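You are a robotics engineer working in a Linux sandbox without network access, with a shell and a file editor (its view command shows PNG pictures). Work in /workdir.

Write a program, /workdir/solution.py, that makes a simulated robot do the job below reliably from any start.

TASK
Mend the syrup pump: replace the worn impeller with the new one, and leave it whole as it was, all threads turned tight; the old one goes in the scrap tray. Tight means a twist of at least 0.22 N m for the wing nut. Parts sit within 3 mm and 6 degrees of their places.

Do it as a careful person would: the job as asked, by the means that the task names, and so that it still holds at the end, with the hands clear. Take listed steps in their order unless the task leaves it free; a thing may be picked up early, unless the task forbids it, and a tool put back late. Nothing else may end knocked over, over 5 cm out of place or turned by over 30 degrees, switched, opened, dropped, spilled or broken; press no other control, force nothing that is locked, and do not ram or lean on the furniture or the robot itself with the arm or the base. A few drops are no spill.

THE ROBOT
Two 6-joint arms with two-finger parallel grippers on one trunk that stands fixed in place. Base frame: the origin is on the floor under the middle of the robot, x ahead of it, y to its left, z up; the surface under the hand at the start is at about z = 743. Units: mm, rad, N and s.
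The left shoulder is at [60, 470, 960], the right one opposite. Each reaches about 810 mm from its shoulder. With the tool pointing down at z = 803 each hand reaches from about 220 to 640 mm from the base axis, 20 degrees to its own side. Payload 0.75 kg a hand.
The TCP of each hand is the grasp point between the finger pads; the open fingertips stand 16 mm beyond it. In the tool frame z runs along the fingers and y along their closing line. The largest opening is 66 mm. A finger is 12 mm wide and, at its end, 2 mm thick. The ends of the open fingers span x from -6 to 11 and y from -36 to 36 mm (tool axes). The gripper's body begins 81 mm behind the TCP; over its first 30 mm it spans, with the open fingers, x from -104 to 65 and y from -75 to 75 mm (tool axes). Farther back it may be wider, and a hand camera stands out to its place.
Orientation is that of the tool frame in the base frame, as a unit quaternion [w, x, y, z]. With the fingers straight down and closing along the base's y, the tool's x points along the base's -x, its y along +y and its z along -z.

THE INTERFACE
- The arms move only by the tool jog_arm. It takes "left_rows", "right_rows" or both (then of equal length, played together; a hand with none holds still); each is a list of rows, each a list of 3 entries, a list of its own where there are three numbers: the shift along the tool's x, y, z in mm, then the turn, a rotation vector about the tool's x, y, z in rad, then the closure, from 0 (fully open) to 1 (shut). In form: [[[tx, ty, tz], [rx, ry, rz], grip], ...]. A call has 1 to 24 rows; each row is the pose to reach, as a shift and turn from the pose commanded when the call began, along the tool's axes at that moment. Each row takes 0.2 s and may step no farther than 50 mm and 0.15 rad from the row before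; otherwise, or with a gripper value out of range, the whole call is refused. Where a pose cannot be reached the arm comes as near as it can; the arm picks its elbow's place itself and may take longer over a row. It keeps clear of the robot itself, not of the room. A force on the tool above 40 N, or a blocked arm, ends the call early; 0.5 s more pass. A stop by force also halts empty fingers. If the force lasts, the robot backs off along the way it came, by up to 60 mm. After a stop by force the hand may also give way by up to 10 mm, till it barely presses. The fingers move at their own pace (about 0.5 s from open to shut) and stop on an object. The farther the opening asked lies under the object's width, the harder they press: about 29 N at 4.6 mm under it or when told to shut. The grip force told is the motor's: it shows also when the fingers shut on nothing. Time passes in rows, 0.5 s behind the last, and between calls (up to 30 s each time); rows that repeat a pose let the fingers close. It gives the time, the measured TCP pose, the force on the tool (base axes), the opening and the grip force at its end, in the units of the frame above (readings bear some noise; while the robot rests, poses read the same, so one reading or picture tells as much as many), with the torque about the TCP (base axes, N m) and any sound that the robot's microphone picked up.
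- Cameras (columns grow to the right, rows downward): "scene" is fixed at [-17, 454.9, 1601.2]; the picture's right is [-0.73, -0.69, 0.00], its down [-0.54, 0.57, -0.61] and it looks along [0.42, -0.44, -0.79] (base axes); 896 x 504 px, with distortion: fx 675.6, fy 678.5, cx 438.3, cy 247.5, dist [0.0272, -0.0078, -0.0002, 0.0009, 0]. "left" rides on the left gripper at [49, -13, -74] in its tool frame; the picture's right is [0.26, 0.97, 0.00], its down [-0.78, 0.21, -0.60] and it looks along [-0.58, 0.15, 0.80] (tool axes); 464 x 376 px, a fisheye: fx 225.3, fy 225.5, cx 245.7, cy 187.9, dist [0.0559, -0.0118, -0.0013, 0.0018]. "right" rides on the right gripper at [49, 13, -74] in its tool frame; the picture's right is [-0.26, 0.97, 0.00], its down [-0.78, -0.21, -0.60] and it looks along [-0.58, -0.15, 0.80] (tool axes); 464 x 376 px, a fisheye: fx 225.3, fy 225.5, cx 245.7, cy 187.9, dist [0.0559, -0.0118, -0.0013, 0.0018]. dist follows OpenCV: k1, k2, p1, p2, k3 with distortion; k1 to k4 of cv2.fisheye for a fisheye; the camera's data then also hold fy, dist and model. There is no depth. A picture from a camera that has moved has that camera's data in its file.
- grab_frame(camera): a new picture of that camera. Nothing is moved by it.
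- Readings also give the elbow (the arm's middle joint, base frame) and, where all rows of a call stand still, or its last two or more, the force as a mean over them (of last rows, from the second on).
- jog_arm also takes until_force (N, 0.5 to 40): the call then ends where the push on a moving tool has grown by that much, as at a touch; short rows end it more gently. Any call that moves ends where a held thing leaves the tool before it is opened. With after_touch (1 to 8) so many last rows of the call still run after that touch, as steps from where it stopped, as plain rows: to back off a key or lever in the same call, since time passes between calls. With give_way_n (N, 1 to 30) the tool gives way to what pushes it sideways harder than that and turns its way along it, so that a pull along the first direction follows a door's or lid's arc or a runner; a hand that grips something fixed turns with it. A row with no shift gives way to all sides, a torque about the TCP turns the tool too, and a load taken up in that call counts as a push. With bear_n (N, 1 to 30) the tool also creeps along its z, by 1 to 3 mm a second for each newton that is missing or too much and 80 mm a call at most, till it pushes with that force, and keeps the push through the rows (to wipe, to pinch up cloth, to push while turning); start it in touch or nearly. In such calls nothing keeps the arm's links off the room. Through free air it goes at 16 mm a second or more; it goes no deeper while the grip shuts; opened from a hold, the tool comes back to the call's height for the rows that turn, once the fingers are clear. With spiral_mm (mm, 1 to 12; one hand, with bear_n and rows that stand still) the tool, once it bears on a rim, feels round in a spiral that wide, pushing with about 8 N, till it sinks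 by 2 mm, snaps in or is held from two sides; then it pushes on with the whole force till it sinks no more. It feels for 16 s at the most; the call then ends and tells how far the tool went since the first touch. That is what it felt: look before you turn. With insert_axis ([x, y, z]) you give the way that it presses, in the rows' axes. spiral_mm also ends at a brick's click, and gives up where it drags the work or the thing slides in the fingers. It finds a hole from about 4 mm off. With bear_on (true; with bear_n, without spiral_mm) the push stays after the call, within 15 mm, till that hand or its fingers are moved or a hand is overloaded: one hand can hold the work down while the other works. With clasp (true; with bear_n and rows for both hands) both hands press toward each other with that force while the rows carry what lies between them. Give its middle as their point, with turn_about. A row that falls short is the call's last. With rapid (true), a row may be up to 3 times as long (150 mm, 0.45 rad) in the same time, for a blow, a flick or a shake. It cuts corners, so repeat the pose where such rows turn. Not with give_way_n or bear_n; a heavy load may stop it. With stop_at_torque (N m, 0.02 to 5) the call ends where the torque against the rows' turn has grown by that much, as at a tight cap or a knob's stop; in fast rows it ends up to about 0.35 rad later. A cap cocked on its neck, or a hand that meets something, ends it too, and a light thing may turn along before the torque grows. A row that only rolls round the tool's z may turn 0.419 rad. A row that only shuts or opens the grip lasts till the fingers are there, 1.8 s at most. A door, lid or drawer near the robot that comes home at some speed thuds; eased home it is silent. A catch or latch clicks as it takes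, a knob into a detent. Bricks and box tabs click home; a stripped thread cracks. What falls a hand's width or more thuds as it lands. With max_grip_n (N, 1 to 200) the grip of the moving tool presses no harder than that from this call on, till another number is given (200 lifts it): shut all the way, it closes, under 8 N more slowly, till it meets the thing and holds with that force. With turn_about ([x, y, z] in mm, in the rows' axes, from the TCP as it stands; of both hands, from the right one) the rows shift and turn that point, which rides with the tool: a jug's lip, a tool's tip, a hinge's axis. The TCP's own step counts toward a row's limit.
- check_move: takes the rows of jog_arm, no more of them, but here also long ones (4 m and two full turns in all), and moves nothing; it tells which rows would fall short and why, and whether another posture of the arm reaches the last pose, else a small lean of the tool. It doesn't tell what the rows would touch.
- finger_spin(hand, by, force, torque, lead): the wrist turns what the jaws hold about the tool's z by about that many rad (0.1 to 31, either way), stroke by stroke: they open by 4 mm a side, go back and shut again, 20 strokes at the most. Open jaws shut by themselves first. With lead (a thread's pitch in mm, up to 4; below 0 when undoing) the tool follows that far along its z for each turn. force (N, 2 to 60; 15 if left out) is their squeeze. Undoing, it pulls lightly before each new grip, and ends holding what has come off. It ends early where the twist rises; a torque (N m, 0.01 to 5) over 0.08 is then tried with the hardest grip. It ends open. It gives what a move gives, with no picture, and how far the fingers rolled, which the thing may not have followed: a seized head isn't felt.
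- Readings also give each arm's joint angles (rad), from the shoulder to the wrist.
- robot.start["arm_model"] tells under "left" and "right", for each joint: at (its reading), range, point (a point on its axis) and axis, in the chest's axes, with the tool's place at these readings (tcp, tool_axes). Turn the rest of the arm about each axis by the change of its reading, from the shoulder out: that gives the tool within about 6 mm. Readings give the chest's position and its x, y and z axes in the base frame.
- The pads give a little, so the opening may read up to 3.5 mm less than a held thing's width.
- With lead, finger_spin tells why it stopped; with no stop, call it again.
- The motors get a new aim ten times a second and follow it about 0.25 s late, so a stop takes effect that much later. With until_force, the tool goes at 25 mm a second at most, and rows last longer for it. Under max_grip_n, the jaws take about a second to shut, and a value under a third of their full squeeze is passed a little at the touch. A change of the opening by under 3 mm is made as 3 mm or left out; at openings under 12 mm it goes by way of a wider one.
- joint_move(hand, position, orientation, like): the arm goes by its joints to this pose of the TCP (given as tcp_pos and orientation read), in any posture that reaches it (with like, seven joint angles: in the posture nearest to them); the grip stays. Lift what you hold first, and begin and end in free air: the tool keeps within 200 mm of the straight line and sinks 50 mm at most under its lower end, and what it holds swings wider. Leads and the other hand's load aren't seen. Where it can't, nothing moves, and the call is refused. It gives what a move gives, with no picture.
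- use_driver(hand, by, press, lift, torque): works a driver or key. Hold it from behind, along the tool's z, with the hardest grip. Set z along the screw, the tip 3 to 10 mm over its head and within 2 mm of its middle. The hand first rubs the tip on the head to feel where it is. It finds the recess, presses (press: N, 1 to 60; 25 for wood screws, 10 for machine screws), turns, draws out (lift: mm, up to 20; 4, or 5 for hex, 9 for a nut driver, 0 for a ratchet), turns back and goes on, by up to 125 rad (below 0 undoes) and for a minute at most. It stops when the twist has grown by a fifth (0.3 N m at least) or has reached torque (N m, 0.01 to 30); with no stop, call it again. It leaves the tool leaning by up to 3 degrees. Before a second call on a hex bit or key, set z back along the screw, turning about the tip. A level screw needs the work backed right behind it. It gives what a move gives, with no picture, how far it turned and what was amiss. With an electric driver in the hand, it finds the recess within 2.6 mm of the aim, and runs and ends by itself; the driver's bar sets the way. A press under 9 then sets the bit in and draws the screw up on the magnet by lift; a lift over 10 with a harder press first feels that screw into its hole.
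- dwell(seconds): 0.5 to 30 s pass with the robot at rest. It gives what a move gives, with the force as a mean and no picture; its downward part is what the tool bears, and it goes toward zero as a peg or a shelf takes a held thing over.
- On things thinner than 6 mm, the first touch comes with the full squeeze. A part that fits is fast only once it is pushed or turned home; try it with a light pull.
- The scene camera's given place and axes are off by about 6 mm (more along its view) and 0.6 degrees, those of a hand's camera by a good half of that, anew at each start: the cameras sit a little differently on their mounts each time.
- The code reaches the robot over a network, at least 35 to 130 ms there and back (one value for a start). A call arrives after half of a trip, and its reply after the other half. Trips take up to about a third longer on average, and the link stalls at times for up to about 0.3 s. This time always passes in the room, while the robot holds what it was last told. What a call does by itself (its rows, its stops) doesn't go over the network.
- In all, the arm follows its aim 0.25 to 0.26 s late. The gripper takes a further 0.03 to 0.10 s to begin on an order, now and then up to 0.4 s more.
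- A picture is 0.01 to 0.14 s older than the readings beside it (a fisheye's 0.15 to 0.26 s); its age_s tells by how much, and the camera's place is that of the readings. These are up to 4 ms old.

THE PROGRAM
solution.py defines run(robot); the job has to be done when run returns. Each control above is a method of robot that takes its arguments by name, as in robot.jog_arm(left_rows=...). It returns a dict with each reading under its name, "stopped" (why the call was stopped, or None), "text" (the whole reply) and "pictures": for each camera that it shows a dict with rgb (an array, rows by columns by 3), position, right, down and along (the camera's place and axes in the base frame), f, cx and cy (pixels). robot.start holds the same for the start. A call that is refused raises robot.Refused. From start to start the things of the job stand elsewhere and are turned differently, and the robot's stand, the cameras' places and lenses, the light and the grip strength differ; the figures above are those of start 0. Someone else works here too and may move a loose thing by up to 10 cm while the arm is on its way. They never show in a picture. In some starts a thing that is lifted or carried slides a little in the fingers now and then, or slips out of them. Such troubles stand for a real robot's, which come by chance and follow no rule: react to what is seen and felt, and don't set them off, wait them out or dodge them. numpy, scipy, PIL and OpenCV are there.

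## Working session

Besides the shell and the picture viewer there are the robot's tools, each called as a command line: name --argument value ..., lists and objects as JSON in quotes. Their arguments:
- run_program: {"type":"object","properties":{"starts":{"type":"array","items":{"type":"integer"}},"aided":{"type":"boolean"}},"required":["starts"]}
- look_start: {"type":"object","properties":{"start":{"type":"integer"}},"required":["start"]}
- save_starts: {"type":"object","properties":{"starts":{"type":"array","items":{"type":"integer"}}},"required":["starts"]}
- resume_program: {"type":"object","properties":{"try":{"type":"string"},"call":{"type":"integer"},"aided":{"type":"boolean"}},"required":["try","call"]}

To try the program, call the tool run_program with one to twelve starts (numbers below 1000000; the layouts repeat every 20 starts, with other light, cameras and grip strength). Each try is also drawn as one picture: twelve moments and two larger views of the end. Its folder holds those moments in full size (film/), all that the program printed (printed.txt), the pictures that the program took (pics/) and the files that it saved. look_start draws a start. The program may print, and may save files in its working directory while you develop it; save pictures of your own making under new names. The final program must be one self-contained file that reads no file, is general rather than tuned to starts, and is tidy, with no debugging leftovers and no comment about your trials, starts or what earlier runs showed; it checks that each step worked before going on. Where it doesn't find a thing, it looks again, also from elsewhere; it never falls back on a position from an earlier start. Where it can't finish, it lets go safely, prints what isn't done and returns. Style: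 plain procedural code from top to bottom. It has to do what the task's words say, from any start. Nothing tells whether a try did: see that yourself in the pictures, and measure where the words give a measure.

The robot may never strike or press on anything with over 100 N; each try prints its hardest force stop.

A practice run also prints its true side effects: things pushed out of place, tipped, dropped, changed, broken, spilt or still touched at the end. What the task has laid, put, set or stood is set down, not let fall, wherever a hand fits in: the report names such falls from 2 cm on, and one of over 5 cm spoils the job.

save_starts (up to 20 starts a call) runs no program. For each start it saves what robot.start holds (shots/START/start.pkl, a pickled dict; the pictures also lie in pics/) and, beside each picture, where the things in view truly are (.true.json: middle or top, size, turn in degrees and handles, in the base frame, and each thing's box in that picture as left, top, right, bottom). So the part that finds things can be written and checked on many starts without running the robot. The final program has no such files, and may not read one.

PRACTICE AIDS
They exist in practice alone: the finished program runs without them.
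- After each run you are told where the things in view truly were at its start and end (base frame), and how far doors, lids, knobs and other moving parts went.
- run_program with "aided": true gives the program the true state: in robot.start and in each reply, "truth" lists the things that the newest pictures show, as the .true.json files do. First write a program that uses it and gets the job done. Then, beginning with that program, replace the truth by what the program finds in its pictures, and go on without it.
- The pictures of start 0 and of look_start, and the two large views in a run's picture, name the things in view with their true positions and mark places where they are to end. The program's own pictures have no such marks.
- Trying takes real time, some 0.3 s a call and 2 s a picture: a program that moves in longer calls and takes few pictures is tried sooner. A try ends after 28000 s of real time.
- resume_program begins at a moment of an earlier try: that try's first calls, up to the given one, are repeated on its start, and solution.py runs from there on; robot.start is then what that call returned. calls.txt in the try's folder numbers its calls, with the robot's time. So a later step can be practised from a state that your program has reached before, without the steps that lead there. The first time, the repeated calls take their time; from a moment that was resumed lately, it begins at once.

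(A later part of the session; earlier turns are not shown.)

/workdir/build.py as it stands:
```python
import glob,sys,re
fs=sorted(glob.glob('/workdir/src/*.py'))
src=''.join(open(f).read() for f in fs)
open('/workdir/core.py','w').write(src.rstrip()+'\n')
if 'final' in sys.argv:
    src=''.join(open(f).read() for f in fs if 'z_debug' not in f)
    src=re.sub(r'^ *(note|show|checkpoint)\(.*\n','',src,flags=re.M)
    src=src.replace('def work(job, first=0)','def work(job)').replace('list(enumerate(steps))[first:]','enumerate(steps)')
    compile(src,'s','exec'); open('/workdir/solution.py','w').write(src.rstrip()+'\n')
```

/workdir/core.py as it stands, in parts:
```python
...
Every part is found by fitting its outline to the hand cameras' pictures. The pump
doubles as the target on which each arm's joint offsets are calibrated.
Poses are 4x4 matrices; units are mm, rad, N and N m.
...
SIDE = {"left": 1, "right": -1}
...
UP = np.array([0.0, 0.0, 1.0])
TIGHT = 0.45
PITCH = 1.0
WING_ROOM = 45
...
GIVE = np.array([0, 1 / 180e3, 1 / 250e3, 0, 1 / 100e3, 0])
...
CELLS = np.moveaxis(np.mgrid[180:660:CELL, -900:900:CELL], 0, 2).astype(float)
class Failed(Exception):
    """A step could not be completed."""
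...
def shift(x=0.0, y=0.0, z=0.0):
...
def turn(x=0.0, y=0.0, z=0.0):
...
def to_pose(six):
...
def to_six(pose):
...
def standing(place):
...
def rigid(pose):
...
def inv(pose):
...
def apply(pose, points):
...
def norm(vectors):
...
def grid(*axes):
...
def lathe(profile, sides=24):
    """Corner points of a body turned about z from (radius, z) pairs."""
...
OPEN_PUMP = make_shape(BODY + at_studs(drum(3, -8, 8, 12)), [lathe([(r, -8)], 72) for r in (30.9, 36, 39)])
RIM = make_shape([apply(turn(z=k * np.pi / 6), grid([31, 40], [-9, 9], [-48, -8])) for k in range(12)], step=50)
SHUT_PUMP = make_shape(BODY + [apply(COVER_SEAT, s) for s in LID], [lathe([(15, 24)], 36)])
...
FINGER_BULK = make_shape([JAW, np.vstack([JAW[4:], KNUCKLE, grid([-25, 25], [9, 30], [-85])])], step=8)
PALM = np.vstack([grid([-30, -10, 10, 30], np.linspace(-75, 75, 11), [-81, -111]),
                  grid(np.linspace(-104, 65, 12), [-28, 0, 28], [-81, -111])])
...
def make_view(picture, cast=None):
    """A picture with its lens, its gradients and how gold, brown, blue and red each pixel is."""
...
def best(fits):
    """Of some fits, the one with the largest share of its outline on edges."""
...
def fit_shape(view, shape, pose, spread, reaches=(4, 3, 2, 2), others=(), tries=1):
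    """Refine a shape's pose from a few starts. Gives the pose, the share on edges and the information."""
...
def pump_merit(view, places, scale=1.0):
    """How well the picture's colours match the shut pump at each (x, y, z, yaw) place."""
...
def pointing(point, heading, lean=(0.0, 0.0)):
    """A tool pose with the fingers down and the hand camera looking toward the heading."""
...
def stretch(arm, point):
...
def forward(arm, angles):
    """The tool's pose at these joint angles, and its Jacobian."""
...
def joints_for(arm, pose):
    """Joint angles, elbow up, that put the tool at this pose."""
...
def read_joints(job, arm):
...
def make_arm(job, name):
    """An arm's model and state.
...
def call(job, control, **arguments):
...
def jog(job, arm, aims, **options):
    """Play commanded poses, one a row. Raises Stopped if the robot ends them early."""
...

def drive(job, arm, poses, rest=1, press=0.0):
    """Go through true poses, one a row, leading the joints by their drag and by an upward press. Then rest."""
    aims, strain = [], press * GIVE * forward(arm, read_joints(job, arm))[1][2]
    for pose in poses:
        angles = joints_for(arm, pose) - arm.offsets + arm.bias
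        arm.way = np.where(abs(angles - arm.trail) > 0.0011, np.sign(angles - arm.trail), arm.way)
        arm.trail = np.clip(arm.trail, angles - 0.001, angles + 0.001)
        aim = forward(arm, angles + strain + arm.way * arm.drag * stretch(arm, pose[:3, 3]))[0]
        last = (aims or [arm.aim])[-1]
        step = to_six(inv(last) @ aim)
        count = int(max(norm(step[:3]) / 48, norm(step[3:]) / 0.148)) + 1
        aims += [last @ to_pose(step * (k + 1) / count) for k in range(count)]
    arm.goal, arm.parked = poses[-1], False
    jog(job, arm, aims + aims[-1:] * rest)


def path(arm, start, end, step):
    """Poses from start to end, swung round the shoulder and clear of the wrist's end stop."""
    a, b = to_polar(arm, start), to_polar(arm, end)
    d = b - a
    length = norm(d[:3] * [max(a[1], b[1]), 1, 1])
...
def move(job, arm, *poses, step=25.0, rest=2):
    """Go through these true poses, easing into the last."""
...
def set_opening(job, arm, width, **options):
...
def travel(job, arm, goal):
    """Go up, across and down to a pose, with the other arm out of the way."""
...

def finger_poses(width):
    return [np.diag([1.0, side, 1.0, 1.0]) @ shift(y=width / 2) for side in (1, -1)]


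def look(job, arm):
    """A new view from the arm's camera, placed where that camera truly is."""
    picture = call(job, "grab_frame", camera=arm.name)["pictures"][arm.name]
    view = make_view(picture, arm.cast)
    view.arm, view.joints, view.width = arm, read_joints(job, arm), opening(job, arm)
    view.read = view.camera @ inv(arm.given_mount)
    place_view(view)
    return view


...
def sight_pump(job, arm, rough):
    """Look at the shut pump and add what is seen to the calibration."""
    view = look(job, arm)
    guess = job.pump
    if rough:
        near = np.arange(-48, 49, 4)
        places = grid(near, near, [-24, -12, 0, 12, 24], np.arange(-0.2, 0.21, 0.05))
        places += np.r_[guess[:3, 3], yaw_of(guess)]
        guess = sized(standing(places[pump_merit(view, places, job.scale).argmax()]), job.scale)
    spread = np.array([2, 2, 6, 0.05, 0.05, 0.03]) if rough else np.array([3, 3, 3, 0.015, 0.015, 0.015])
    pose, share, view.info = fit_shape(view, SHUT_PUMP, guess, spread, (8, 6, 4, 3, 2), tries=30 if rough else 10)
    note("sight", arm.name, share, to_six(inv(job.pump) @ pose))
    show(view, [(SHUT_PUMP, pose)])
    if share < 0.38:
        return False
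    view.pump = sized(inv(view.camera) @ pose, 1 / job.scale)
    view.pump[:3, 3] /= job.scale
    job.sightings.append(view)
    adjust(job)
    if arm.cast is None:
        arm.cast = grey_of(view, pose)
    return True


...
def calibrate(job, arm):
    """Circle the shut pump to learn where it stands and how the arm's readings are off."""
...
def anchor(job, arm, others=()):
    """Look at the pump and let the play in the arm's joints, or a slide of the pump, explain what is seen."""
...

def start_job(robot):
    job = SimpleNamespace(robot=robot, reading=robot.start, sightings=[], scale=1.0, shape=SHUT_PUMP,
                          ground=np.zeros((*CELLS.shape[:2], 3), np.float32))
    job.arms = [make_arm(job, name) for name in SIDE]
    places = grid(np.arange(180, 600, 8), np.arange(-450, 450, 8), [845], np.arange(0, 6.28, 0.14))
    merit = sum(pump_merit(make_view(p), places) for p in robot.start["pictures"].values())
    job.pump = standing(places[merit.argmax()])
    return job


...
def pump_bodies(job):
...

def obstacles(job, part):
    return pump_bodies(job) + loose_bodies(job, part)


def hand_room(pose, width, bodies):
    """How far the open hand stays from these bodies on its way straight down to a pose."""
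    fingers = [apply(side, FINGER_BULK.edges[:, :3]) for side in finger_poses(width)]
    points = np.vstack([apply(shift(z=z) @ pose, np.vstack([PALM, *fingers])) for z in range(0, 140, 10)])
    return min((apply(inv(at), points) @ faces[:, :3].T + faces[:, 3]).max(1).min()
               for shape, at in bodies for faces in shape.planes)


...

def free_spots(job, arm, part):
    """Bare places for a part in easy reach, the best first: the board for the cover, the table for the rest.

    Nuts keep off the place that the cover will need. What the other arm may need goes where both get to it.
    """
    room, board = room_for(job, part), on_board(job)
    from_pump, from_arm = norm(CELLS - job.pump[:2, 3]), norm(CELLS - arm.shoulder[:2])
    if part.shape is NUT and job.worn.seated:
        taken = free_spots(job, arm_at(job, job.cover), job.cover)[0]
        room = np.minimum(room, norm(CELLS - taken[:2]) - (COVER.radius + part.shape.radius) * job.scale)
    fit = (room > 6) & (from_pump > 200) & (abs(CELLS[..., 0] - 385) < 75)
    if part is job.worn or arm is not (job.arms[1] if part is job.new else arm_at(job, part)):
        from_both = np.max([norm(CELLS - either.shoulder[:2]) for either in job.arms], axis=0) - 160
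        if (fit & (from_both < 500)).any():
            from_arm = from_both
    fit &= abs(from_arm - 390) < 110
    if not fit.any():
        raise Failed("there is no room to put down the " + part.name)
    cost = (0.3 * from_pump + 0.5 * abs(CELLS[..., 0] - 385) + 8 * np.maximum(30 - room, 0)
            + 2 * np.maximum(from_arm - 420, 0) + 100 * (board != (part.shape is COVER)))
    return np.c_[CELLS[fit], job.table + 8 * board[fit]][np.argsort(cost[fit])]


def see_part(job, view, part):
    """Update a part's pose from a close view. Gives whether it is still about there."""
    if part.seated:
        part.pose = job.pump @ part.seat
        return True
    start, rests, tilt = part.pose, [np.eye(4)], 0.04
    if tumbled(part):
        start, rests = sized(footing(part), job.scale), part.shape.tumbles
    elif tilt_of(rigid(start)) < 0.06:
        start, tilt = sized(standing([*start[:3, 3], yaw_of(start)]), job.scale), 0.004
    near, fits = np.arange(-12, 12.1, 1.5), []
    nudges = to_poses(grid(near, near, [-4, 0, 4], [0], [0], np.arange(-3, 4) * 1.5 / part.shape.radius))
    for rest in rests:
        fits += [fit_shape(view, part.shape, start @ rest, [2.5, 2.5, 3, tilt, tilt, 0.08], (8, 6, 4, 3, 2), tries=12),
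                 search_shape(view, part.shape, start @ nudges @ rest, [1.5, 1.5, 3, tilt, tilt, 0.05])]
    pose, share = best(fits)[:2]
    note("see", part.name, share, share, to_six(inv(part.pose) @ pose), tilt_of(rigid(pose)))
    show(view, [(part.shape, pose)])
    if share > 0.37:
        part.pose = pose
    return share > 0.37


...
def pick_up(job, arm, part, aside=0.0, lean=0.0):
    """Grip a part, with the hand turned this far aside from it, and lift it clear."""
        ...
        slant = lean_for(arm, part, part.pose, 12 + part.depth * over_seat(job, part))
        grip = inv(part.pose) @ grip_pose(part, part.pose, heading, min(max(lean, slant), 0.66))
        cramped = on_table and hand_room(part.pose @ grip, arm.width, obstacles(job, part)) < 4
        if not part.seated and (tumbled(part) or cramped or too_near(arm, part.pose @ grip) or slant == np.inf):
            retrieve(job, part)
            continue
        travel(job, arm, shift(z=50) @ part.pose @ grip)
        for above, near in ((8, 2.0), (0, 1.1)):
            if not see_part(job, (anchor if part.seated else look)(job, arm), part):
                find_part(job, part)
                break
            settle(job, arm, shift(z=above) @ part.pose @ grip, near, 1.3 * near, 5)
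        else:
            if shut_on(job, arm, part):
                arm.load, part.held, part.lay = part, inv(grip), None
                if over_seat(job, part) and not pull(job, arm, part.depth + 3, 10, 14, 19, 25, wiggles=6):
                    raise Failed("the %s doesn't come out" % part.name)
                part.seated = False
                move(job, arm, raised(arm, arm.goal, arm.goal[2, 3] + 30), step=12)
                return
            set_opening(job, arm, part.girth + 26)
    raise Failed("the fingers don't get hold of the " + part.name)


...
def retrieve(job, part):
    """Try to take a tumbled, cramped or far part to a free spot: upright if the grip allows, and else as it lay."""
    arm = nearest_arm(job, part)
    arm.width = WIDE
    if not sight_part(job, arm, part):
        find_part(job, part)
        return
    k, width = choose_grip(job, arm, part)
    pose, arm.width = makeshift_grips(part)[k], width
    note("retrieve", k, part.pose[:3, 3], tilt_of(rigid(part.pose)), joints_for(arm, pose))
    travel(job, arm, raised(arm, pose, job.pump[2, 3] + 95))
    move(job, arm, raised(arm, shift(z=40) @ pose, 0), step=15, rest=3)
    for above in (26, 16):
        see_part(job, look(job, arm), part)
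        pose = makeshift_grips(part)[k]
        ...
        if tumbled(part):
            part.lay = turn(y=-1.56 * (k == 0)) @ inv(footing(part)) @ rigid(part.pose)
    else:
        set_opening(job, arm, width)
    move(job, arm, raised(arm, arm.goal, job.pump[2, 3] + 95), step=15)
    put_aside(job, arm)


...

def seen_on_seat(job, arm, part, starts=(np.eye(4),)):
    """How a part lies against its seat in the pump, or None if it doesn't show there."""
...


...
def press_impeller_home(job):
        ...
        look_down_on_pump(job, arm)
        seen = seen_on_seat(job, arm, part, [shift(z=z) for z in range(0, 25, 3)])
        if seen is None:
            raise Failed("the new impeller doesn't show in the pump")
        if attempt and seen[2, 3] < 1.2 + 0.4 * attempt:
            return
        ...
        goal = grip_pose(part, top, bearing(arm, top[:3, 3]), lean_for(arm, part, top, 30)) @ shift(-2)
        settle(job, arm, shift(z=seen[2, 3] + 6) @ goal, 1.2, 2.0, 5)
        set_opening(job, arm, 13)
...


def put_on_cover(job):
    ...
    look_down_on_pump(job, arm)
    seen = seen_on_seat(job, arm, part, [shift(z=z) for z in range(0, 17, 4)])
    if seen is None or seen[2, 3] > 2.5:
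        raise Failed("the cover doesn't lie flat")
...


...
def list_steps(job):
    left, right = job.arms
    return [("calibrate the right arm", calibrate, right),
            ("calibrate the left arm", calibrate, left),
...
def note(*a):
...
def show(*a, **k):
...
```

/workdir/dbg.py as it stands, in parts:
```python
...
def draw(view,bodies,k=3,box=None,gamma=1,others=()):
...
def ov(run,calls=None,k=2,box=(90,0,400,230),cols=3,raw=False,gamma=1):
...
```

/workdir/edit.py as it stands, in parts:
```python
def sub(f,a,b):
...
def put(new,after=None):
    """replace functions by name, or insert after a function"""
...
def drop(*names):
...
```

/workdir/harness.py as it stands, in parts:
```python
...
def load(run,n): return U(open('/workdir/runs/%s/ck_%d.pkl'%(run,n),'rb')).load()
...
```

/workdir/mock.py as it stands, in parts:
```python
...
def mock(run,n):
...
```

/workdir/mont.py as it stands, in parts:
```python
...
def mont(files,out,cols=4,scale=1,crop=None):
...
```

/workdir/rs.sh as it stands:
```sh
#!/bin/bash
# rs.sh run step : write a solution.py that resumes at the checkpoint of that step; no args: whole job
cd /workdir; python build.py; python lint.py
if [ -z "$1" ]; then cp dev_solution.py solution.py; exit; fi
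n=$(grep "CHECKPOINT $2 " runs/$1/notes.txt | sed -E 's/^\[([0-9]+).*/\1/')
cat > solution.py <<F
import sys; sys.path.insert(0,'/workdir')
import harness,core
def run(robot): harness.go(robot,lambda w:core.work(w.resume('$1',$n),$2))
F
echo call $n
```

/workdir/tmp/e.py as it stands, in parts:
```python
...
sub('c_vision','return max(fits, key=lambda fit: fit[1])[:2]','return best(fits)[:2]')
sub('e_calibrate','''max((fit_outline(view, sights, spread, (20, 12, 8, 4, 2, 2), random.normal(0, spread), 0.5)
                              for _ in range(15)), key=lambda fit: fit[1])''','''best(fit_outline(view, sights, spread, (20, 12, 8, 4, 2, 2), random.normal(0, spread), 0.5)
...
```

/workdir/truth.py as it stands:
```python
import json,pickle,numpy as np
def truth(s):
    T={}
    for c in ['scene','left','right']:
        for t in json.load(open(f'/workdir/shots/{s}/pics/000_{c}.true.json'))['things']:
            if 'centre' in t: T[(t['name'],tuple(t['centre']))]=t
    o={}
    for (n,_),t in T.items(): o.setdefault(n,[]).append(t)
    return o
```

```bash
cd /workdir && python - <<'E'
from edit import *
put('''
def grab(job, camera):
    return call(job, "grab_frame", camera=camera)["pictures"][camera]
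''','finger_poses')
sub('e_calibrate','''    picture = call(job, "grab_frame", camera=arm.name)["pictures"][arm.name]
    view = make_view(picture, arm.cast)
''','''    view = make_view(grab(job, arm.name), arm.cast)
''')
sub('e_calibrate','''        near = np.arange(-48, 49, 4)
        places = grid(near, near, [-24, -12, 0, 12, 24], np.arange(-0.2, 0.21, 0.05))''','''        near = np.arange(-68, 69, 4)
        places = grid(near, near, [-24, -12, 0, 12, 24], np.arange(-0.3, 0.31, 0.05))''')
put('''
def locate_pump(job, arm):
    """Find the pump roughly by its colours, in the scene and from three new places high over the table."""
    places, merit = grid(np.arange(180, 600, 8), np.arange(-450, 450, 8), [PUMP_Z], np.arange(0, 6.28, 0.14)), 0
    for y in (30, -120, -270):
        travel(job, arm, pointing([330, y, PUMP_Z + 220] + job.random.uniform(-25, 25, 3), 0.0))
        merit += sum(pump_merit(make_view(grab(job, camera)), places) for camera in ("scene", arm.name))
    job.pump, job.scale, job.sightings = standing(places[merit.argmax()]), 1.0, []
    arm.offsets, arm.cast = np.zeros(6), None
''','adjust')
put('''
def find_pump(job, arm):
    locate_pump(job, arm)
    calibrate(job, arm)
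''','calibrate')
put('''
def start_job(robot):
    job = SimpleNamespace(robot=robot, reading=robot.start, pump=shift(z=PUMP_Z), scale=1.0, shape=SHUT_PUMP,
                          random=np.random.default_rng(0), ground=np.zeros((*CELLS.shape[:2], 3), np.float32))
    job.arms = [make_arm(job, name) for name in SIDE]
    return job
''')
sub('a_geometry','TIGHT = 0.45\n','PUMP_Z = 845\nTIGHT = 0.45\n')
sub('h_job','("calibrate the right arm", calibrate, right)','("find the pump", find_pump, right)')
# raised seated parts
drop('seen_on_seat')
put('''
def seen_on_seat(job, arm, part, starts):
    """How a part lies against its seat in the pump, or None if it doesn't show there."""
    view = anchor(job, arm, [(part.shape, job.pump @ part.seat)] * (job.shape is OPEN_PUMP))
    seat = job.pump @ part.seat
    pose, share, _ = best(fit_shape(view, part.shape, seat @ start, [0.4, 0.4, 2, 0.01, 0.01, 0.05],
                                    others=[(RIM, job.pump)], tries=3) for start in starts)
    note("seat", part.name, share, to_six(inv(seat) @ pose))
    show(view, [(part.shape, pose), (RIM, job.pump)])
    return inv(seat) @ pose if share > 0.35 else None


def see_rise(job, arm, part):
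    """How far a part stands up out of its seat, infinite if it doesn't show there."""
    seen = seen_on_seat(job, arm, part, [shift(z=z) for z in range(0, part.depth, 3)])
    rise = np.inf if seen is None else seen[2, 3]
    part.pose = job.pump @ part.seat @ shift(z=rise if 2.5 < rise < np.inf else 0)
    return rise
''','free_spots')
sub('f_work','''    """Update a part's pose from a close view. Gives whether it is still about there."""
    if part.seated:
        part.pose = job.pump @ part.seat
        return True
''','''    """Update a loose part's pose from a close view. Gives whether it is still about there."""
''')
sub('f_work','''            if not see_part(job, (anchor if part.seated else look)(job, arm), part):
''','''            if part.seated:
                see_rise(job, arm, part)
            elif not see_part(job, look(job, arm), part):
''')
sub('h_job','''        seen = seen_on_seat(job, arm, part, [shift(z=z) for z in range(0, 25, 3)])
        if seen is None:
            raise Failed("the new impeller doesn't show in the pump")
        if attempt and seen[2, 3] < 1.2 + 0.4 * attempt:''','''        rise = see_rise(job, arm, part)
        if rise == np.inf:
            raise Failed("the new impeller doesn't show in the pump")
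        if attempt and rise < 1.2 + 0.4 * attempt:''')
sub('h_job','shift(z=seen[2, 3] + 6) @ goal','shift(z=rise + 6) @ goal')
sub('h_job','''    seen = seen_on_seat(job, arm, part, [shift(z=z) for z in range(0, 17, 4)])
    if seen is None or seen[2, 3] > 2.5:''','''    if see_rise(job, arm, part) > 2.5:''')
# drawing out
drop('hand_room')
put('''
def room_above(points, bodies):
    """How far these points stay from some bodies on their way straight up."""
    points = np.vstack([points + z * UP for z in range(0, 140, 10)])
    return min((apply(inv(at), points) @ faces[:, :3].T + faces[:, 3]).max(1).min()
               for shape, at in bodies for faces in shape.planes)


def hand_room(pose, width, bodies):
    """How far the open hand stays from these bodies on its way straight down to a pose."""
    fingers = [apply(side, FINGER_BULK.edges[:, :3]) for side in finger_poses(width)]
    return room_above(apply(pose, np.vstack([PALM, *fingers])), bodies)
''','obstacles')
put('''
def draw_out(job, arm):
    """Draw a load that lies on the table out from under whatever of the pump overhangs it."""
    edges = apply(arm.load.pose, arm.load.shape.edges[::4, :3])
    for length in (0, 15, 30, 45):
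        step, room = best((step, room_above(edges + step, pump_bodies(job))) for step in lathe([(length, 10)], 8))
        if room > 2:
            if length:
                move(job, arm, shift(*step) @ arm.goal, step=8)
            return
''','pull')
sub('f_work','''                part.seated = False
                move(job''','''                part.seated = False
                if on_table:
                    draw_out(job, arm)
                move(job''')
sub('f_work','''@ rigid(part.pose)
    else:
        set_opening(job, arm, width)''','''@ rigid(part.pose)
        draw_out(job, arm)
    else:
        set_opening(job, arm, width)''')
E
python build.py; python lint.py core.py; python - <<'E'
import sys; sys.path.insert(0,'/workdir')
from mock import *
job=mock('038_start80',485); arm=job.arms[0]
mv=core.move
def m(job,arm,*p,**k): print('move',p[-1][:3,3]-arm.goal[:3,3]); mv(job,arm,*p,**k)
core.move=m; core.shut_on=lambda *a:True
print(to_six(rigid(inv(job.pump)@job.cover.pose)))
t=time.time(); pick_up(job,arm,job.cover); print(time.time()-t)
E
```

```text
unused {'VANE'}
long [] lines 1873
[  66.851  114.526 -100.135   -0.112    0.052   -0.195]
move [137.598  38.535 -59.638]
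move [  0.  -0. -42.]
move [ 0.  0. -8.]
move [ 0.  0. 30.]
0.15809321403503418
```

```bash
cd /workdir && python - <<'E'
import pickle,numpy as np,harness
from core import *
log=pickle.load(open('runs/038_start80/log.pkl','rb'))
job=harness.load('038_start80',485); print(job.pump[:3,3],job.table)
for i in range(496,511):
    n,k,r=log[i]
    if n=='jog_arm': print(i,len(k['left_rows']),np.round([x[0] for x in k['left_rows'][:6]]).astype(int).tolist(),r['left_tcp_pos'],r['left_ft_force'],r['left_grip_width'])
print([ (t['name'],t.get('centre'),t['yaw'],t.get('tilt')) for t in log[490][2]['truth'] if 'cover' in t['name'] or 'pump' in t['name']])
print([ (t['name'],t.get('centre'),t['yaw'],t.get('tilt')) for t in log[511][2]['truth'] if 'cover' in t['name'] or 'pump' in t['name']])
import dbg; dbg.ov('038_start80',[487,490,511],k=2,box=(40,0,440,300),cols=3)
E
```

```text
[340.424  66.139 851.241] 742.2213442125296
496 1 [[0, 0, 0]] [484.9, 95.8, 782.6] [-6.8, 5.5, 2.1] 35.0
497 6 [[-7, -1, -29], [-8, -2, -39], [-8, -3, -44], [-8, -4, -49], [-8, -4, -49], [-8, -4, -49]] [479.1, 99.7, 796.8] [-0.3, 0.0, -12.2] 35.0
498 17 [[-2, -3, -28], [-5, -7, -55], [-7, -10, -83], [-9, -13, -111], [-9, -15, -119], [-8, -47, -132]] [475.9, 100.7, 846.4] [2.0, -1.6, -2.0] 34.3
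499 2 [[0, 0, 0], [0, 0, 0]] [475.9, 101.1, 845.2] [2.0, -2.4, -0.9] 34.3
500 8 [[-2, -2, -18], [-2, -3, -26], [-2, -4, -33], [-2, -5, -40], [-2, -7, -48], [-1, -8, -55]] [474.0, 104.4, 871.6] [-1.4, 1.6, -10.5] 34.3
501 15 [[3, -4, -19], [6, -9, -39], [10, -13, -58], [10, -41, -51], [10, -67, -47], [12, -94, -44]] [448.6, 106.7, 867.5] [4.2, -6.0, -10.1] 34.6
502 2 [[0, 0, 0], [0, 0, 0]] [459.4, 110.6, 881.8] [-15.5, 12.8, -7.5] 34.3
503 8 [[0, -2, -17], [1, -4, -24], [2, -5, -32], [4, -7, -39], [5, -8, -46], [6, -10, -54]] [460.4, 110.5, 936.1] [-17.1, 13.4, -9.8] 34.3
504 13 [[6, -5, -17], [12, -9, -35], [10, -38, -28], [8, -65, -24], [8, -93, -19], [9, -120, -14]] [427.9, 105.4, 902.7] [-8.8, 10.1, -7.2] 34.3
505 2 [[1, -1, -7], [1, -1, -7]] [429.4, 106.0, 907.3] [6.7, -4.4, -3.4] 34.3
506 8 [[0, -1, -10], [1, -3, -17], [2, -4, -24], [4, -5, -32], [5, -7, -39], [4, -5, -30]] [429.1, 106.2, 946.8] [-6.0, 4.8, -5.7] 34.3
507 12 [[0, 0, -2], [2, -27, -11], [1, -51, -7], [1, -74, -3], [3, -98, 1], [0, -94, 23]] [405.4, 98.2, 893.6] [-9.6, 10.5, -7.1] 34.3
508 2 [[-1, 1, 6], [-1, 1, 6]] [408.3, 98.1, 890.2] [2.2, -2.8, -1.4] 34.3
509 8 [[3, -3, -23], [5, -4, -30], [7, -6, -37], [8, -7, -44], [10, -8, -51], [12, -9, -59]] [410.4, 98.0, 939.6] [-7.6, 7.2, -8.8] 34.3
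510 12 [[2, -2, -10], [1, -20, -6], [0, -38, -4], [0, -56, -2], [0, -74, 1], [-4, -71, 22]] [348.3, 60.6, 915.3] [3.0, -3.0, -2.5] 34.3
[('syrup pump', [386.0, 30.0, 802.0], -135.0, 0), ('pump cover', [493.0, 91.0, 765.0], -146.0, 7), ('pump leaflet', [723.0, -11.0, 874.0], -93.0, 0)]
[('syrup pump', [386.0, 30.0, 802.0], -135.0, 0), ('pump cover', [365.0, 60.0, 899.0], -128.0, 1), ('pump leaflet', [723.0, -11.0, 874.0], -93.0, 0)]
```

View /workdir/tmp/a.png

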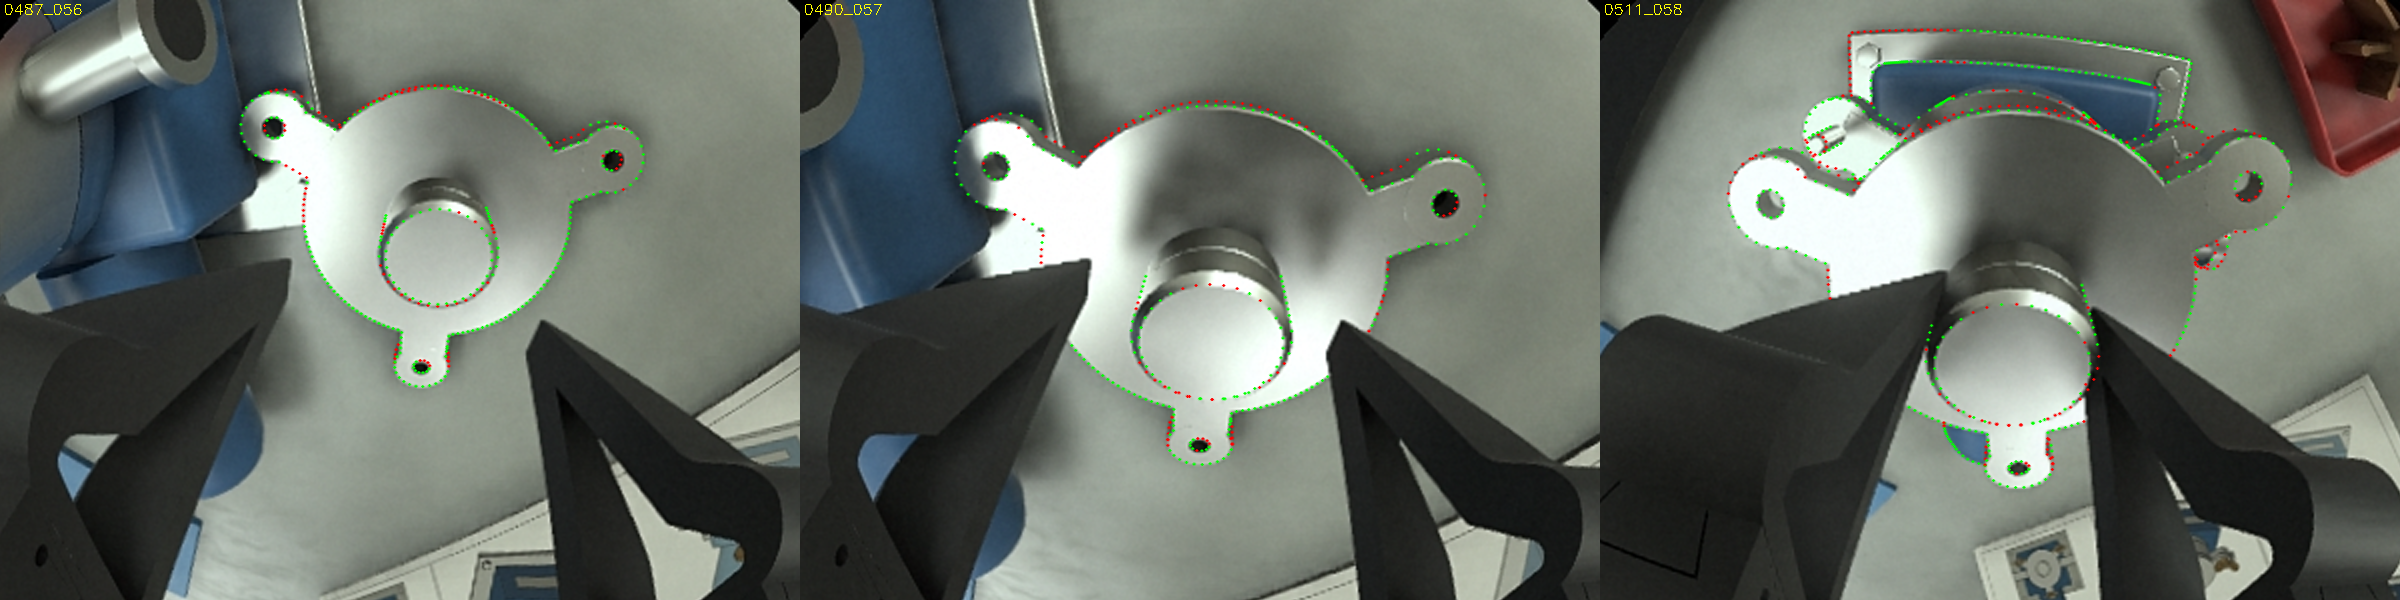

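```bash
cd /workdir && cat > t11.py <<'E'
import pickle,glob,numpy as np,harness
from core import *
np.set_printoptions(precision=2,suppress=True,linewidth=200)
out=[]
for f in sorted(glob.glob('runs/03[0458]*/log.pkl')):
    log=pickle.load(open(f,'rb'))
    def rp(r,a):
        w,x,y,z=r[a+'_orientation']; return shift(*r[a+'_tcp_pos'])@turn(*Rotation.from_quat([x,y,z,w]).as_rotvec())
    aim={a:rp(log[0][2],a) for a in SIDE}
    for i,(n,k,r) in enumerate(log):
        if n!='jog_arm': continue
        a='left' if 'left_rows' in k else 'right'; sh=np.array([60,470*SIDE[a],960])
        P=[aim[a]]+[aim[a]@to_pose(np.r_[x[0],x[1]]) for x in k[a+'_rows']]
        aim[a]=rp(r,a) if r['stopped'] or 'out of reach' in r['text'] else P[-1]
        d=np.array([norm(apply(p,[0,0,-200])-sh) for p in P]); th=2*np.arccos(np.clip(d/606,0,.999))
        m=abs(np.diff(th))/np.sin((th[1:]+th[:-1])/4)
        st=r['stopped'] and ('force on' in r['stopped'] or 'blocked' in r['stopped'])
        out.append((m.max(),f[5:16],i,a,m.argmax()+1,d.max().round(),abs(np.diff(th)).max().round(2),r[a+'_grip_width'],st and r['stopped'][:17]))
out.sort(key=lambda o:-o[0])
print(len(out),[sum(o[0]>t for o in out) for t in (.2,.3,.4,.5,.6,.8)])
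for j,o in enumerate(out):
    if j<10 or o[-1]: print(j,'%.2f'%o[0],*o[1:])
print('far'); 
for o in sorted(out,key=lambda o:-o[5])[:16]: print('%.2f'%o[0],*o[1:])
E
python t11.py
```

```text
25307 [np.int64(474), np.int64(325), np.int64(220), np.int64(107), np.int64(63), np.int64(19)]
0 2.70 038_start10 1 left 1 606.0 0.37 65.9 None
1 1.63 030_start57 2 right 1 603.0 0.27 65.9 None
2 1.06 034_start61 1 left 1 601.0 0.19 66.0 None
3 1.06 035_start61 1 left 1 601.0 0.19 66.0 None
4 1.01 038_start81 1 left 1 600.0 0.19 65.9 None
5 0.97 035_start65 397 right 8 591.0 0.29 19.8 None
6 0.95 030_start36 34 left 1 590.0 0.28 66.0 None
7 0.93 038_start80 14 right 1 590.0 0.27 66.1 None
8 0.92 030_start57 14 right 1 590.0 0.27 65.9 None
9 0.92 034_start60 14 right 1 590.0 0.27 66.1 None
16 0.84 038_start80 504 left 3 590.0 0.24 34.3 stopped in row 5 
22 0.75 038_start80 501 left 4 590.0 0.21 34.6 stopped in row 5 
32 0.72 038_start80 507 left 2 587.0 0.22 34.3 stopped in row 4 
47 0.69 038_start80 498 left 6 588.0 0.2 34.3 stopped in row 5 
769 0.13 030_start29 795 left 12 589.0 0.03 38.5 stopped in row 20
1832 0.07 030_start29 801 right 20 435.0 0.05 40.3 stopped in row 24
2513 0.05 030_start29 805 right 3 423.0 0.04 40.0 stopped in row 7 
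2525 0.05 030_start29 809 right 3 423.0 0.04 40.7 stopped in row 7 
2528 0.05 030_start29 813 right 3 423.0 0.04 40.3 stopped in row 7 
22588 0.00 035_start61 611 right 1 290.0 0.0 24.8 stopped in row 1 
far
2.70 038_start10 1 left 1 606.0 0.37 65.9 None
1.63 030_start57 2 right 1 603.0 0.27 65.9 None
1.06 034_start61 1 left 1 601.0 0.19 66.0 None
1.06 035_start61 1 left 1 601.0 0.19 66.0 None
1.01 038_start81 1 left 1 600.0 0.19 65.9 None
0.51 038_start80 2 right 1 596.0 0.1 66.1 None
0.49 038_start77 2 right 1 596.0 0.1 66.1 None
0.48 034_start67 1 left 2 595.0 0.12 66.0 None
0.48 035_start67 1 left 2 595.0 0.12 66.0 None
0.05 030_start53 24 left 1 593.0 0.01 66.0 None
0.05 030_start22 24 left 1 593.0 0.01 65.9 None
0.05 030_start53 23 left 2 593.0 0.01 66.0 None
0.05 030_start22 23 left 2 593.0 0.01 65.9 None
0.44 038_start1/ 1 left 2 592.0 0.11 66.0 None
0.05 035_start62 24 left 1 592.0 0.01 66.0 None
0.05 034_start62 24 left 1 592.0 0.01 66.0 None
```

```bash
cd /workdir && python - <<'E'
from edit import *
put('''
def drive(job, arm, poses, rest=1, press=0.0):
    """Go through true poses, one a row, leading the joints by their drag and by an upward press. Then rest.

    A nearly straight elbow gets more rows, since its friction reads as a large force.
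    """
    aims, strain = [], press * GIVE * forward(arm, read_joints(job, arm))[1][2]
    for pose in poses:
        angles = joints_for(arm, pose) - arm.offsets + arm.bias
        bend = abs(angles - arm.trail)[2] / max(angles[2], 0.4)
        arm.way = np.where(abs(angles - arm.trail) > 0.0011, np.sign(angles - arm.trail), arm.way)
        arm.trail = np.clip(arm.trail, angles - 0.001, angles + 0.001)
        aim = forward(arm, angles + strain + arm.way * arm.drag * stretch(arm, pose[:3, 3]))[0]
        last = (aims or [arm.aim])[-1]
        step = to_six(inv(last) @ aim)
        count = int(max(norm(step[:3]) / 48, norm(step[3:]) / 0.148, bend / 0.12)) + 1
        aims += [last @ to_pose(step * (k + 1) / count) for k in range(count)]
    arm.goal, arm.parked = poses[-1], False
    jog(job, arm, aims + aims[-1:] * rest)
''')
E
python build.py; cat > t12.py <<'E'
from dbg import *
import harness,json,re
from PIL import Image
def test(run,ck,picrun,fs,partname,shape):
    job=harness.load(run,ck); job.shape=shape; part=getattr(job,partname); out=[]
    for f in fs:
        p=json.load(open(f[:-3]+'json')); p['rgb']=np.array(Image.open(f).convert('RGB'))
        arm=job.arms['right' in f]; q=joints_for(arm,make_view(p).camera@inv(arm.given_mount))
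        job.reading={**job.reading,arm.name+'_joint angles':np.insert(q,2,0),arm.name+'_grip_width':part.girth+26}
        core.grab=lambda j,c:p; sh=[]; core.note=lambda *a:sh.append(a[1+(a[0]=='seat')])
        r=see_rise(job,arm,part); out.append('%.1f(%s)'%(r,' '.join('%.2f'%s for s in sh)))
    print(picrun,partname,*out)
if __name__=='__main__':
    fs=sorted(glob.glob('runs/036_start76/pics/*left.png'))
    fs=[f for f in fs if json.load(open(f[:-3]+'json'))['position'][1]<40 and int(f.split('/')[-1][:3])>370]
    test('038_start76',298,'036_76',fs,'worn',OPEN_PUMP)
E
python t12.py; python - <<'E'
import sys; sys.path.insert(0,'/workdir')
from t12 import *
for d in sorted(glob.glob('runs/034*'))+sorted(glob.glob('runs/038_start[78][0367]')):
    run=d[5:]; N=open(d+'/notes.txt').read(); log=pickle.load(open(d+'/log.pkl','rb'))
    grabs=[i for i,l in enumerate(log) if l[0]=='grab_frame']; pics=sorted(glob.glob(d+'/pics/*.png'),key=lambda f:int(f.split('/')[-1].split('_')[0]))[3:]
    if len(grabs)!=len(pics): print(run,len(grabs),len(pics)); continue
    cks=sorted(int(x[3:-4]) for x in os.listdir(d) if x.startswith('ck_'))
    for nm,shape in (('cover',SHUT_PUMP),('worn',OPEN_PUMP)):
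        m=re.search(r'\[(\d+) \d+s\] shut '+nm,N)
        if not m: continue
        c=int(m[1]); test(run,max(k for k in cks if k<c),run,[p for g,p in zip(grabs,pics) if g<c][-2:],nm,shape)
E
```

```text
036_76 worn 0.4(0.74 0.63) -0.0(0.72 0.67) inf(0.65 0.32) inf(0.62 0.23) inf(0.64 0.29) inf(0.65 0.29) inf(0.63 0.31) inf(0.62 0.32) inf(0.64 0.30)
034_start60 cover -0.1(0.61 0.60) 0.3(0.63 0.60)
034_start60 worn 0.7(0.69 0.58) 0.8(0.70 0.59)
034_start61 cover -0.2(0.67 0.65) 0.0(0.68 0.68)
034_start61 worn 0.8(0.78 0.65) 0.4(0.79 0.63)
034_start62 cover 0.0(0.61 0.53) 0.4(0.60 0.53)
034_start62 worn 1.5(0.73 0.56) 0.2(0.70 0.55)
034_start63 cover 0.2(0.67 0.65) 0.0(0.69 0.64)
034_start63 worn 1.2(0.70 0.65) 0.5(0.67 0.65)
034_start64 cover 0.2(0.68 0.64) 0.3(0.67 0.64)
034_start64 worn 1.1(0.75 0.67) 0.1(0.71 0.67)
034_start65 cover -0.3(0.66 0.67) -0.1(0.57 0.62)
034_start65 worn 0.8(0.79 0.69) 0.3(0.72 0.68)
034_start66 cover -0.3(0.64 0.60) 0.3(0.62 0.59)
034_start66 worn 0.9(0.77 0.58) 0.8(0.77 0.61)
034_start67 cover 0.1(0.65 0.67) 0.2(0.59 0.58)
034_start67 worn -0.2(0.75 0.59) 0.5(0.64 0.62)
034_start68 cover 0.0(0.70 0.67) -0.0(0.66 0.63)
034_start68 worn 0.7(0.78 0.62) 0.8(0.73 0.64)
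034_start69 cover 0.3(0.62 0.64) 0.4(0.57 0.59)
034_start69 worn 1.0(0.75 0.59) 0.1(0.73 0.59)
034_start70 cover 0.1(0.62 0.58) 0.3(0.58 0.60)
034_start70 worn 0.9(0.70 0.52) 1.2(0.71 0.53)
034_start71 cover 0.0(0.67 0.65) 0.1(0.67 0.66)
034_start71 worn 0.8(0.76 0.62) 1.0(0.70 0.63)
038_start76 cover -0.0(0.70 0.69) 0.2(0.63 0.64)
038_start76 worn 0.4(0.75 0.64) -0.1(0.73 0.67)
038_start77 cover 0.6(0.64 0.68) 0.4(0.63 0.64)
038_start77 worn 2.1(0.70 0.58) 1.3(0.70 0.59)
038_start80 cover -0.0(0.68 0.65) 0.3(0.67 0.63)
038_start80 worn 0.6(0.73 0.64) 0.9(0.74 0.64)
038_start83 cover -0.3(0.70 0.66) 0.2(0.70 0.62)
038_start83 worn 1.4(0.70 0.66) 0.7(0.65 0.62)
```

```bash
cd /workdir && python - <<'E'
import sys; sys.path.insert(0,'/workdir')
from t12 import *
ims=[]
def seen(job, arm, part, starts):
    view = anchor(job, arm, [(part.shape, job.pump @ part.seat)] * (job.shape is OPEN_PUMP))
    seat = job.pump @ part.seat
    pose, share, _ = best(fit_shape(view, part.shape, seat @ start, [1, 1, 2, 0.05, 0.05, 0.05],(6,4,3,2),
                                    others=[(RIM, job.pump)], tries=6) for start in starts)
    print('%.2f'%share, to_six(inv(seat) @ pose)); ims.append(draw(view,[(part.shape,pose)],3,(140,0,360,230),others=[(RIM,job.pump)]))
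    return inv(seat) @ pose if share > 0.35 else None
core.seen_on_seat=seen
fs=sorted(glob.glob('runs/036_start76/pics/*left.png'))
fs=[f for f in fs if json.load(open(f[:-3]+'json'))['position'][1]<40 and int(f.split('/')[-1][:3])>370]
test('038_start76',298,'036_76',fs,'worn',OPEN_PUMP); mont(ims[1:4],'/workdir/tmp/a.png',3)
E
```

```text
0.65 [-0.375  0.149  0.276 -0.005  0.007 -0.007]
0.68 [-0.255  0.276  0.034 -0.005  0.003 -0.006]
0.72 [-0.071  0.163 22.359  0.126 -0.014 -0.   ]
0.63 [-0.304  0.546 22.289  0.153  0.032  0.002]
0.68 [-0.267  0.347 22.149  0.14   0.032 -0.001]
0.70 [-0.19   0.387 21.989  0.136  0.025 -0.007]
0.65 [-0.227  0.28  21.673  0.13   0.036 -0.01 ]
0.69 [-0.27   0.366 21.349  0.124  0.034 -0.006]
0.68 [-0.398  0.427 21.008  0.132  0.034 -0.007]
036_76 worn 0.3(0.74) 0.0(0.72) 22.4(0.65) 22.3(0.62) 22.1(0.64) 22.0(0.65) 21.7(0.63) 21.3(0.62) 21.0(0.64)
```

View /workdir/tmp/a.png

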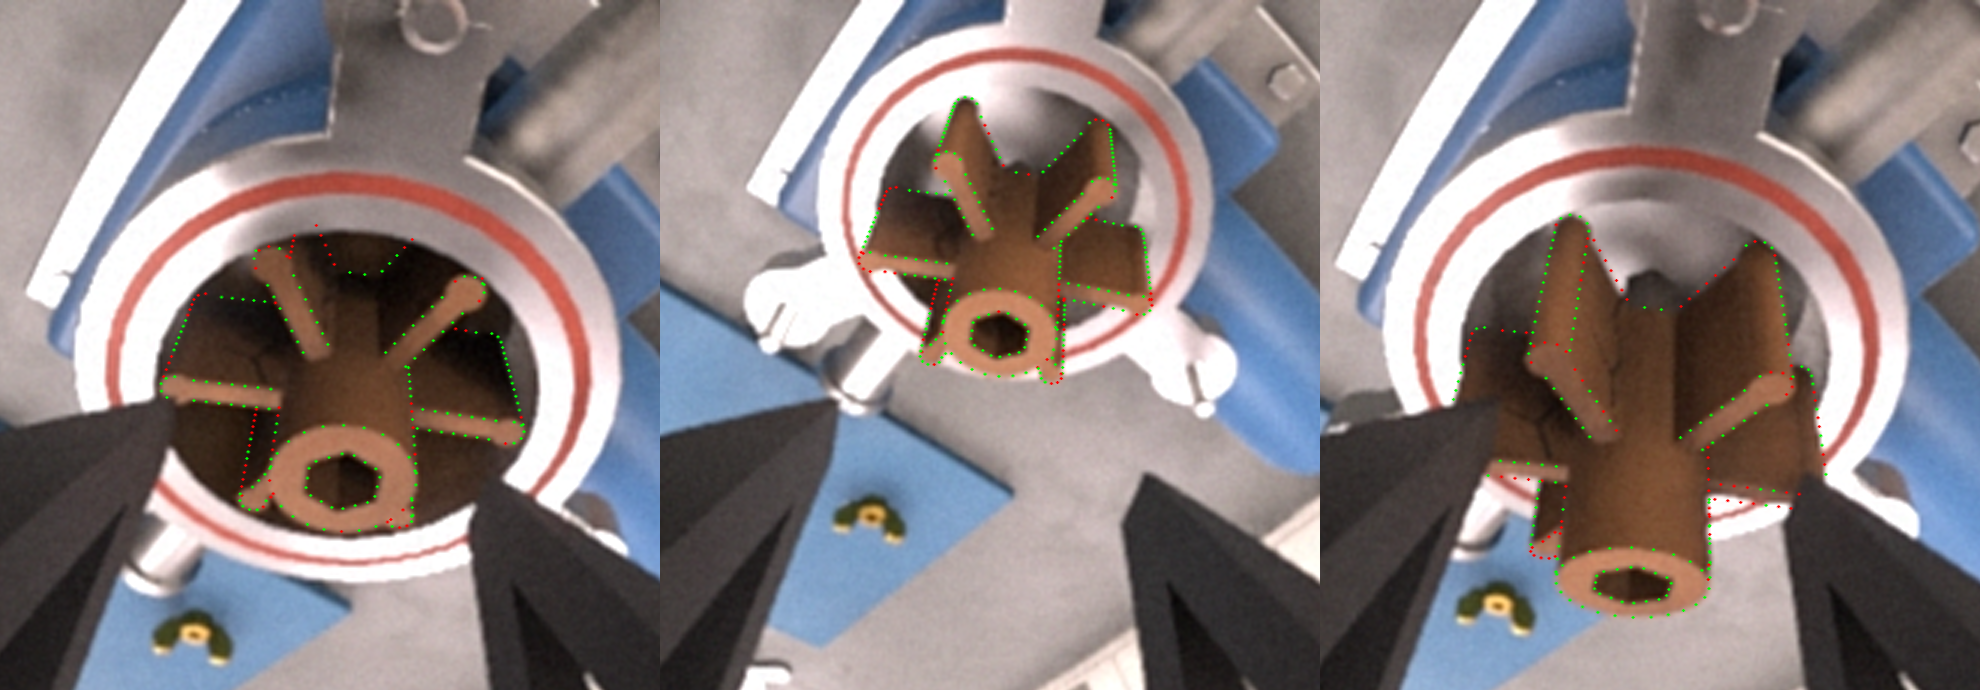

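```bash
cd /workdir && python - <<'E'
from edit import *
put('''
def seen_on_seat(job, arm, part, starts):
    """How a part lies against its seat in the pump, or None if it doesn't show there. A raised one may be cocked."""
    view = anchor(job, arm, [(part.shape, job.pump @ part.seat)] * (job.shape is OPEN_PUMP))
    seat, fits = job.pump @ part.seat, []
    for start in starts:
        tilt = 0.01 + 0.002 * start[2, 3]
        fits.append(fit_shape(view, part.shape, seat @ start, [0.4, 0.4, 2, tilt, tilt, 0.05], (5, 4, 3, 2),
                              [(RIM, job.pump)], tries=5))
    pose, share, _ = best(fits)
    note("seat", part.name, share, to_six(inv(seat) @ pose))
    show(view, [(part.shape, pose), (RIM, job.pump)])
    return inv(seat) @ pose if share > 0.35 else None


def see_rise(job, arm, part):
    """See where a seated part is to be gripped. Gives how far it stands up, infinite if it doesn't show."""
    seen = seen_on_seat(job, arm, part, [shift(z=z) for z in range(0, part.depth, 3)])
    part.pose = job.pump @ part.seat
    if seen is None:
        return np.inf
    if seen[2, 3] > 2.5:
        part.pose = part.pose @ shift(*apply(seen, part.hold * UP) - part.hold * UP)
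    return seen[2, 3]
''')
E
python build.py; python - <<'E'
import sys; sys.path.insert(0,'/workdir')
from t12 import *
fs=sorted(glob.glob('runs/036_start76/pics/*left.png'))
fs=[f for f in fs if json.load(open(f[:-3]+'json'))['position'][1]<40 and int(f.split('/')[-1][:3])>370]
t=time.time(); test('038_start76',298,'036_76',fs,'worn',OPEN_PUMP); print((time.time()-t)/len(fs))
for d in sorted(glob.glob('runs/034*'))+sorted(glob.glob('runs/038_start[78][0367]')):
    run=d[5:]; N=open(d+'/notes.txt').read(); log=pickle.load(open(d+'/log.pkl','rb'))
    grabs=[i for i,l in enumerate(log) if l[0]=='grab_frame']; pics=sorted(glob.glob(d+'/pics/*.png'),key=lambda f:int(f.split('/')[-1].split('_')[0]))[3:]
    cks=sorted(int(x[3:-4]) for x in os.listdir(d) if x.startswith('ck_'))
    for nm in ('new','cover'):
        m=re.findall(r'\[(\d+) \d+s\] seat '+nm+r'[a-z ]* \S+ \[ *\S+ +\S+ +(\S+)',N)
        if not m: continue
        print([x[1][:4] for x in m],end=' '); cs=[int(x[0]) for x in m]; test(run,max(k for k in cks if k<cs[0]),run[-2:],[p for g,p in zip(grabs,pics) if g in cs],nm,OPEN_PUMP)
E
```

```text
036_76 worn 0.0(0.74 0.63) -0.2(0.72 0.67) 22.2(0.65 0.71) 22.1(0.62 0.63) 22.0(0.64 0.68) 21.8(0.65 0.69) 21.6(0.63 0.65) 21.2(0.62 0.67) 20.9(0.64 0.66)
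0.5423392454783121
['8.76', '0.09'] 60 new 8.9(0.67 0.61) 0.1(0.70 0.58)
['0.27'] 60 cover 0.4(0.63 0.63)
['8.02', '0.35'] 61 new 8.0(0.75 0.63) 0.9(0.77 0.62)
['-0.1'] 61 cover 0.1(0.69 0.66)
['8.68', '1.02'] 62 new 8.6(0.72 0.66) 1.2(0.73 0.60)
['0.58'] 62 cover 0.4(0.63 0.50)
['0.66', '0.77'] 63 new 0.7(0.77 0.60) 0.8(0.79 0.62)
['0.12'] 63 cover 0.1(0.70 0.60)
['13.8', '0.83'] 64 new 14.7(0.72 0.71) 0.4(0.75 0.66)
['0.57'] 64 cover 0.7(0.68 0.61)
['8.69', '0.80'] 65 new 8.7(0.73 0.68) 0.8(0.74 0.62)
['-0.4'] 65 cover -0.3(0.63 0.63)
['9.66', '0.96'] 66 new 9.6(0.75 0.63) 2.2(0.77 0.60)
['-0.0'] 66 cover 0.1(0.70 0.56)
['0.51', '1.24'] 67 new 0.6(0.72 0.61) 0.3(0.73 0.63)
['0.24'] 67 cover 0.3(0.64 0.60)
['14.2', '1.31'] 68 new 13.8(0.73 0.69) 1.1(0.74 0.62)
['-0.2'] 68 cover -0.2(0.64 0.67)
['9.03', '1.53'] 69 new 9.0(0.73 0.62) 1.5(0.73 0.54)
['-0.1'] 69 cover -0.2(0.63 0.64)
['9.58', '0.79'] 70 new 9.7(0.68 0.64) 0.8(0.69 0.53)
['0.02'] 70 cover 0.1(0.63 0.62)
['8.65', '1.89', '0.89'] 71 new 8.7(0.73 0.70) 1.3(0.72 0.64) 1.6(0.74 0.63)
['0.19'] 71 cover 0.3(0.67 0.64)
['8.29', '0.20'] 76 new 8.0(0.76 0.70) -0.2(0.73 0.60)
['-0.1'] 76 cover -0.1(0.67 0.68)
['10.4', '0.99'] 77 new 10.9(0.68 0.56) 1.1(0.69 0.58)
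['0.53'] 77 cover 0.5(0.58 0.60)
['1.30', '1.14'] 80 new 1.2(0.72 0.66) 0.5(0.73 0.68)
['0.19'] 80 cover 0.2(0.66 0.62)
['8.51', '0.33'] 83 new 8.6(0.78 0.64) 0.4(0.77 0.62)
['-0.1'] 83 cover -0.1(0.73 0.66)
```

```bash
cd /workdir && ./rs.sh && cat solution.py && cp -r src tmp/src_039
```

```text
unused {'VANE'}
long [] lines 1883
import sys; sys.path.insert(0,'/workdir')
import harness,core
def run(robot): harness.go(robot,core.run)
```

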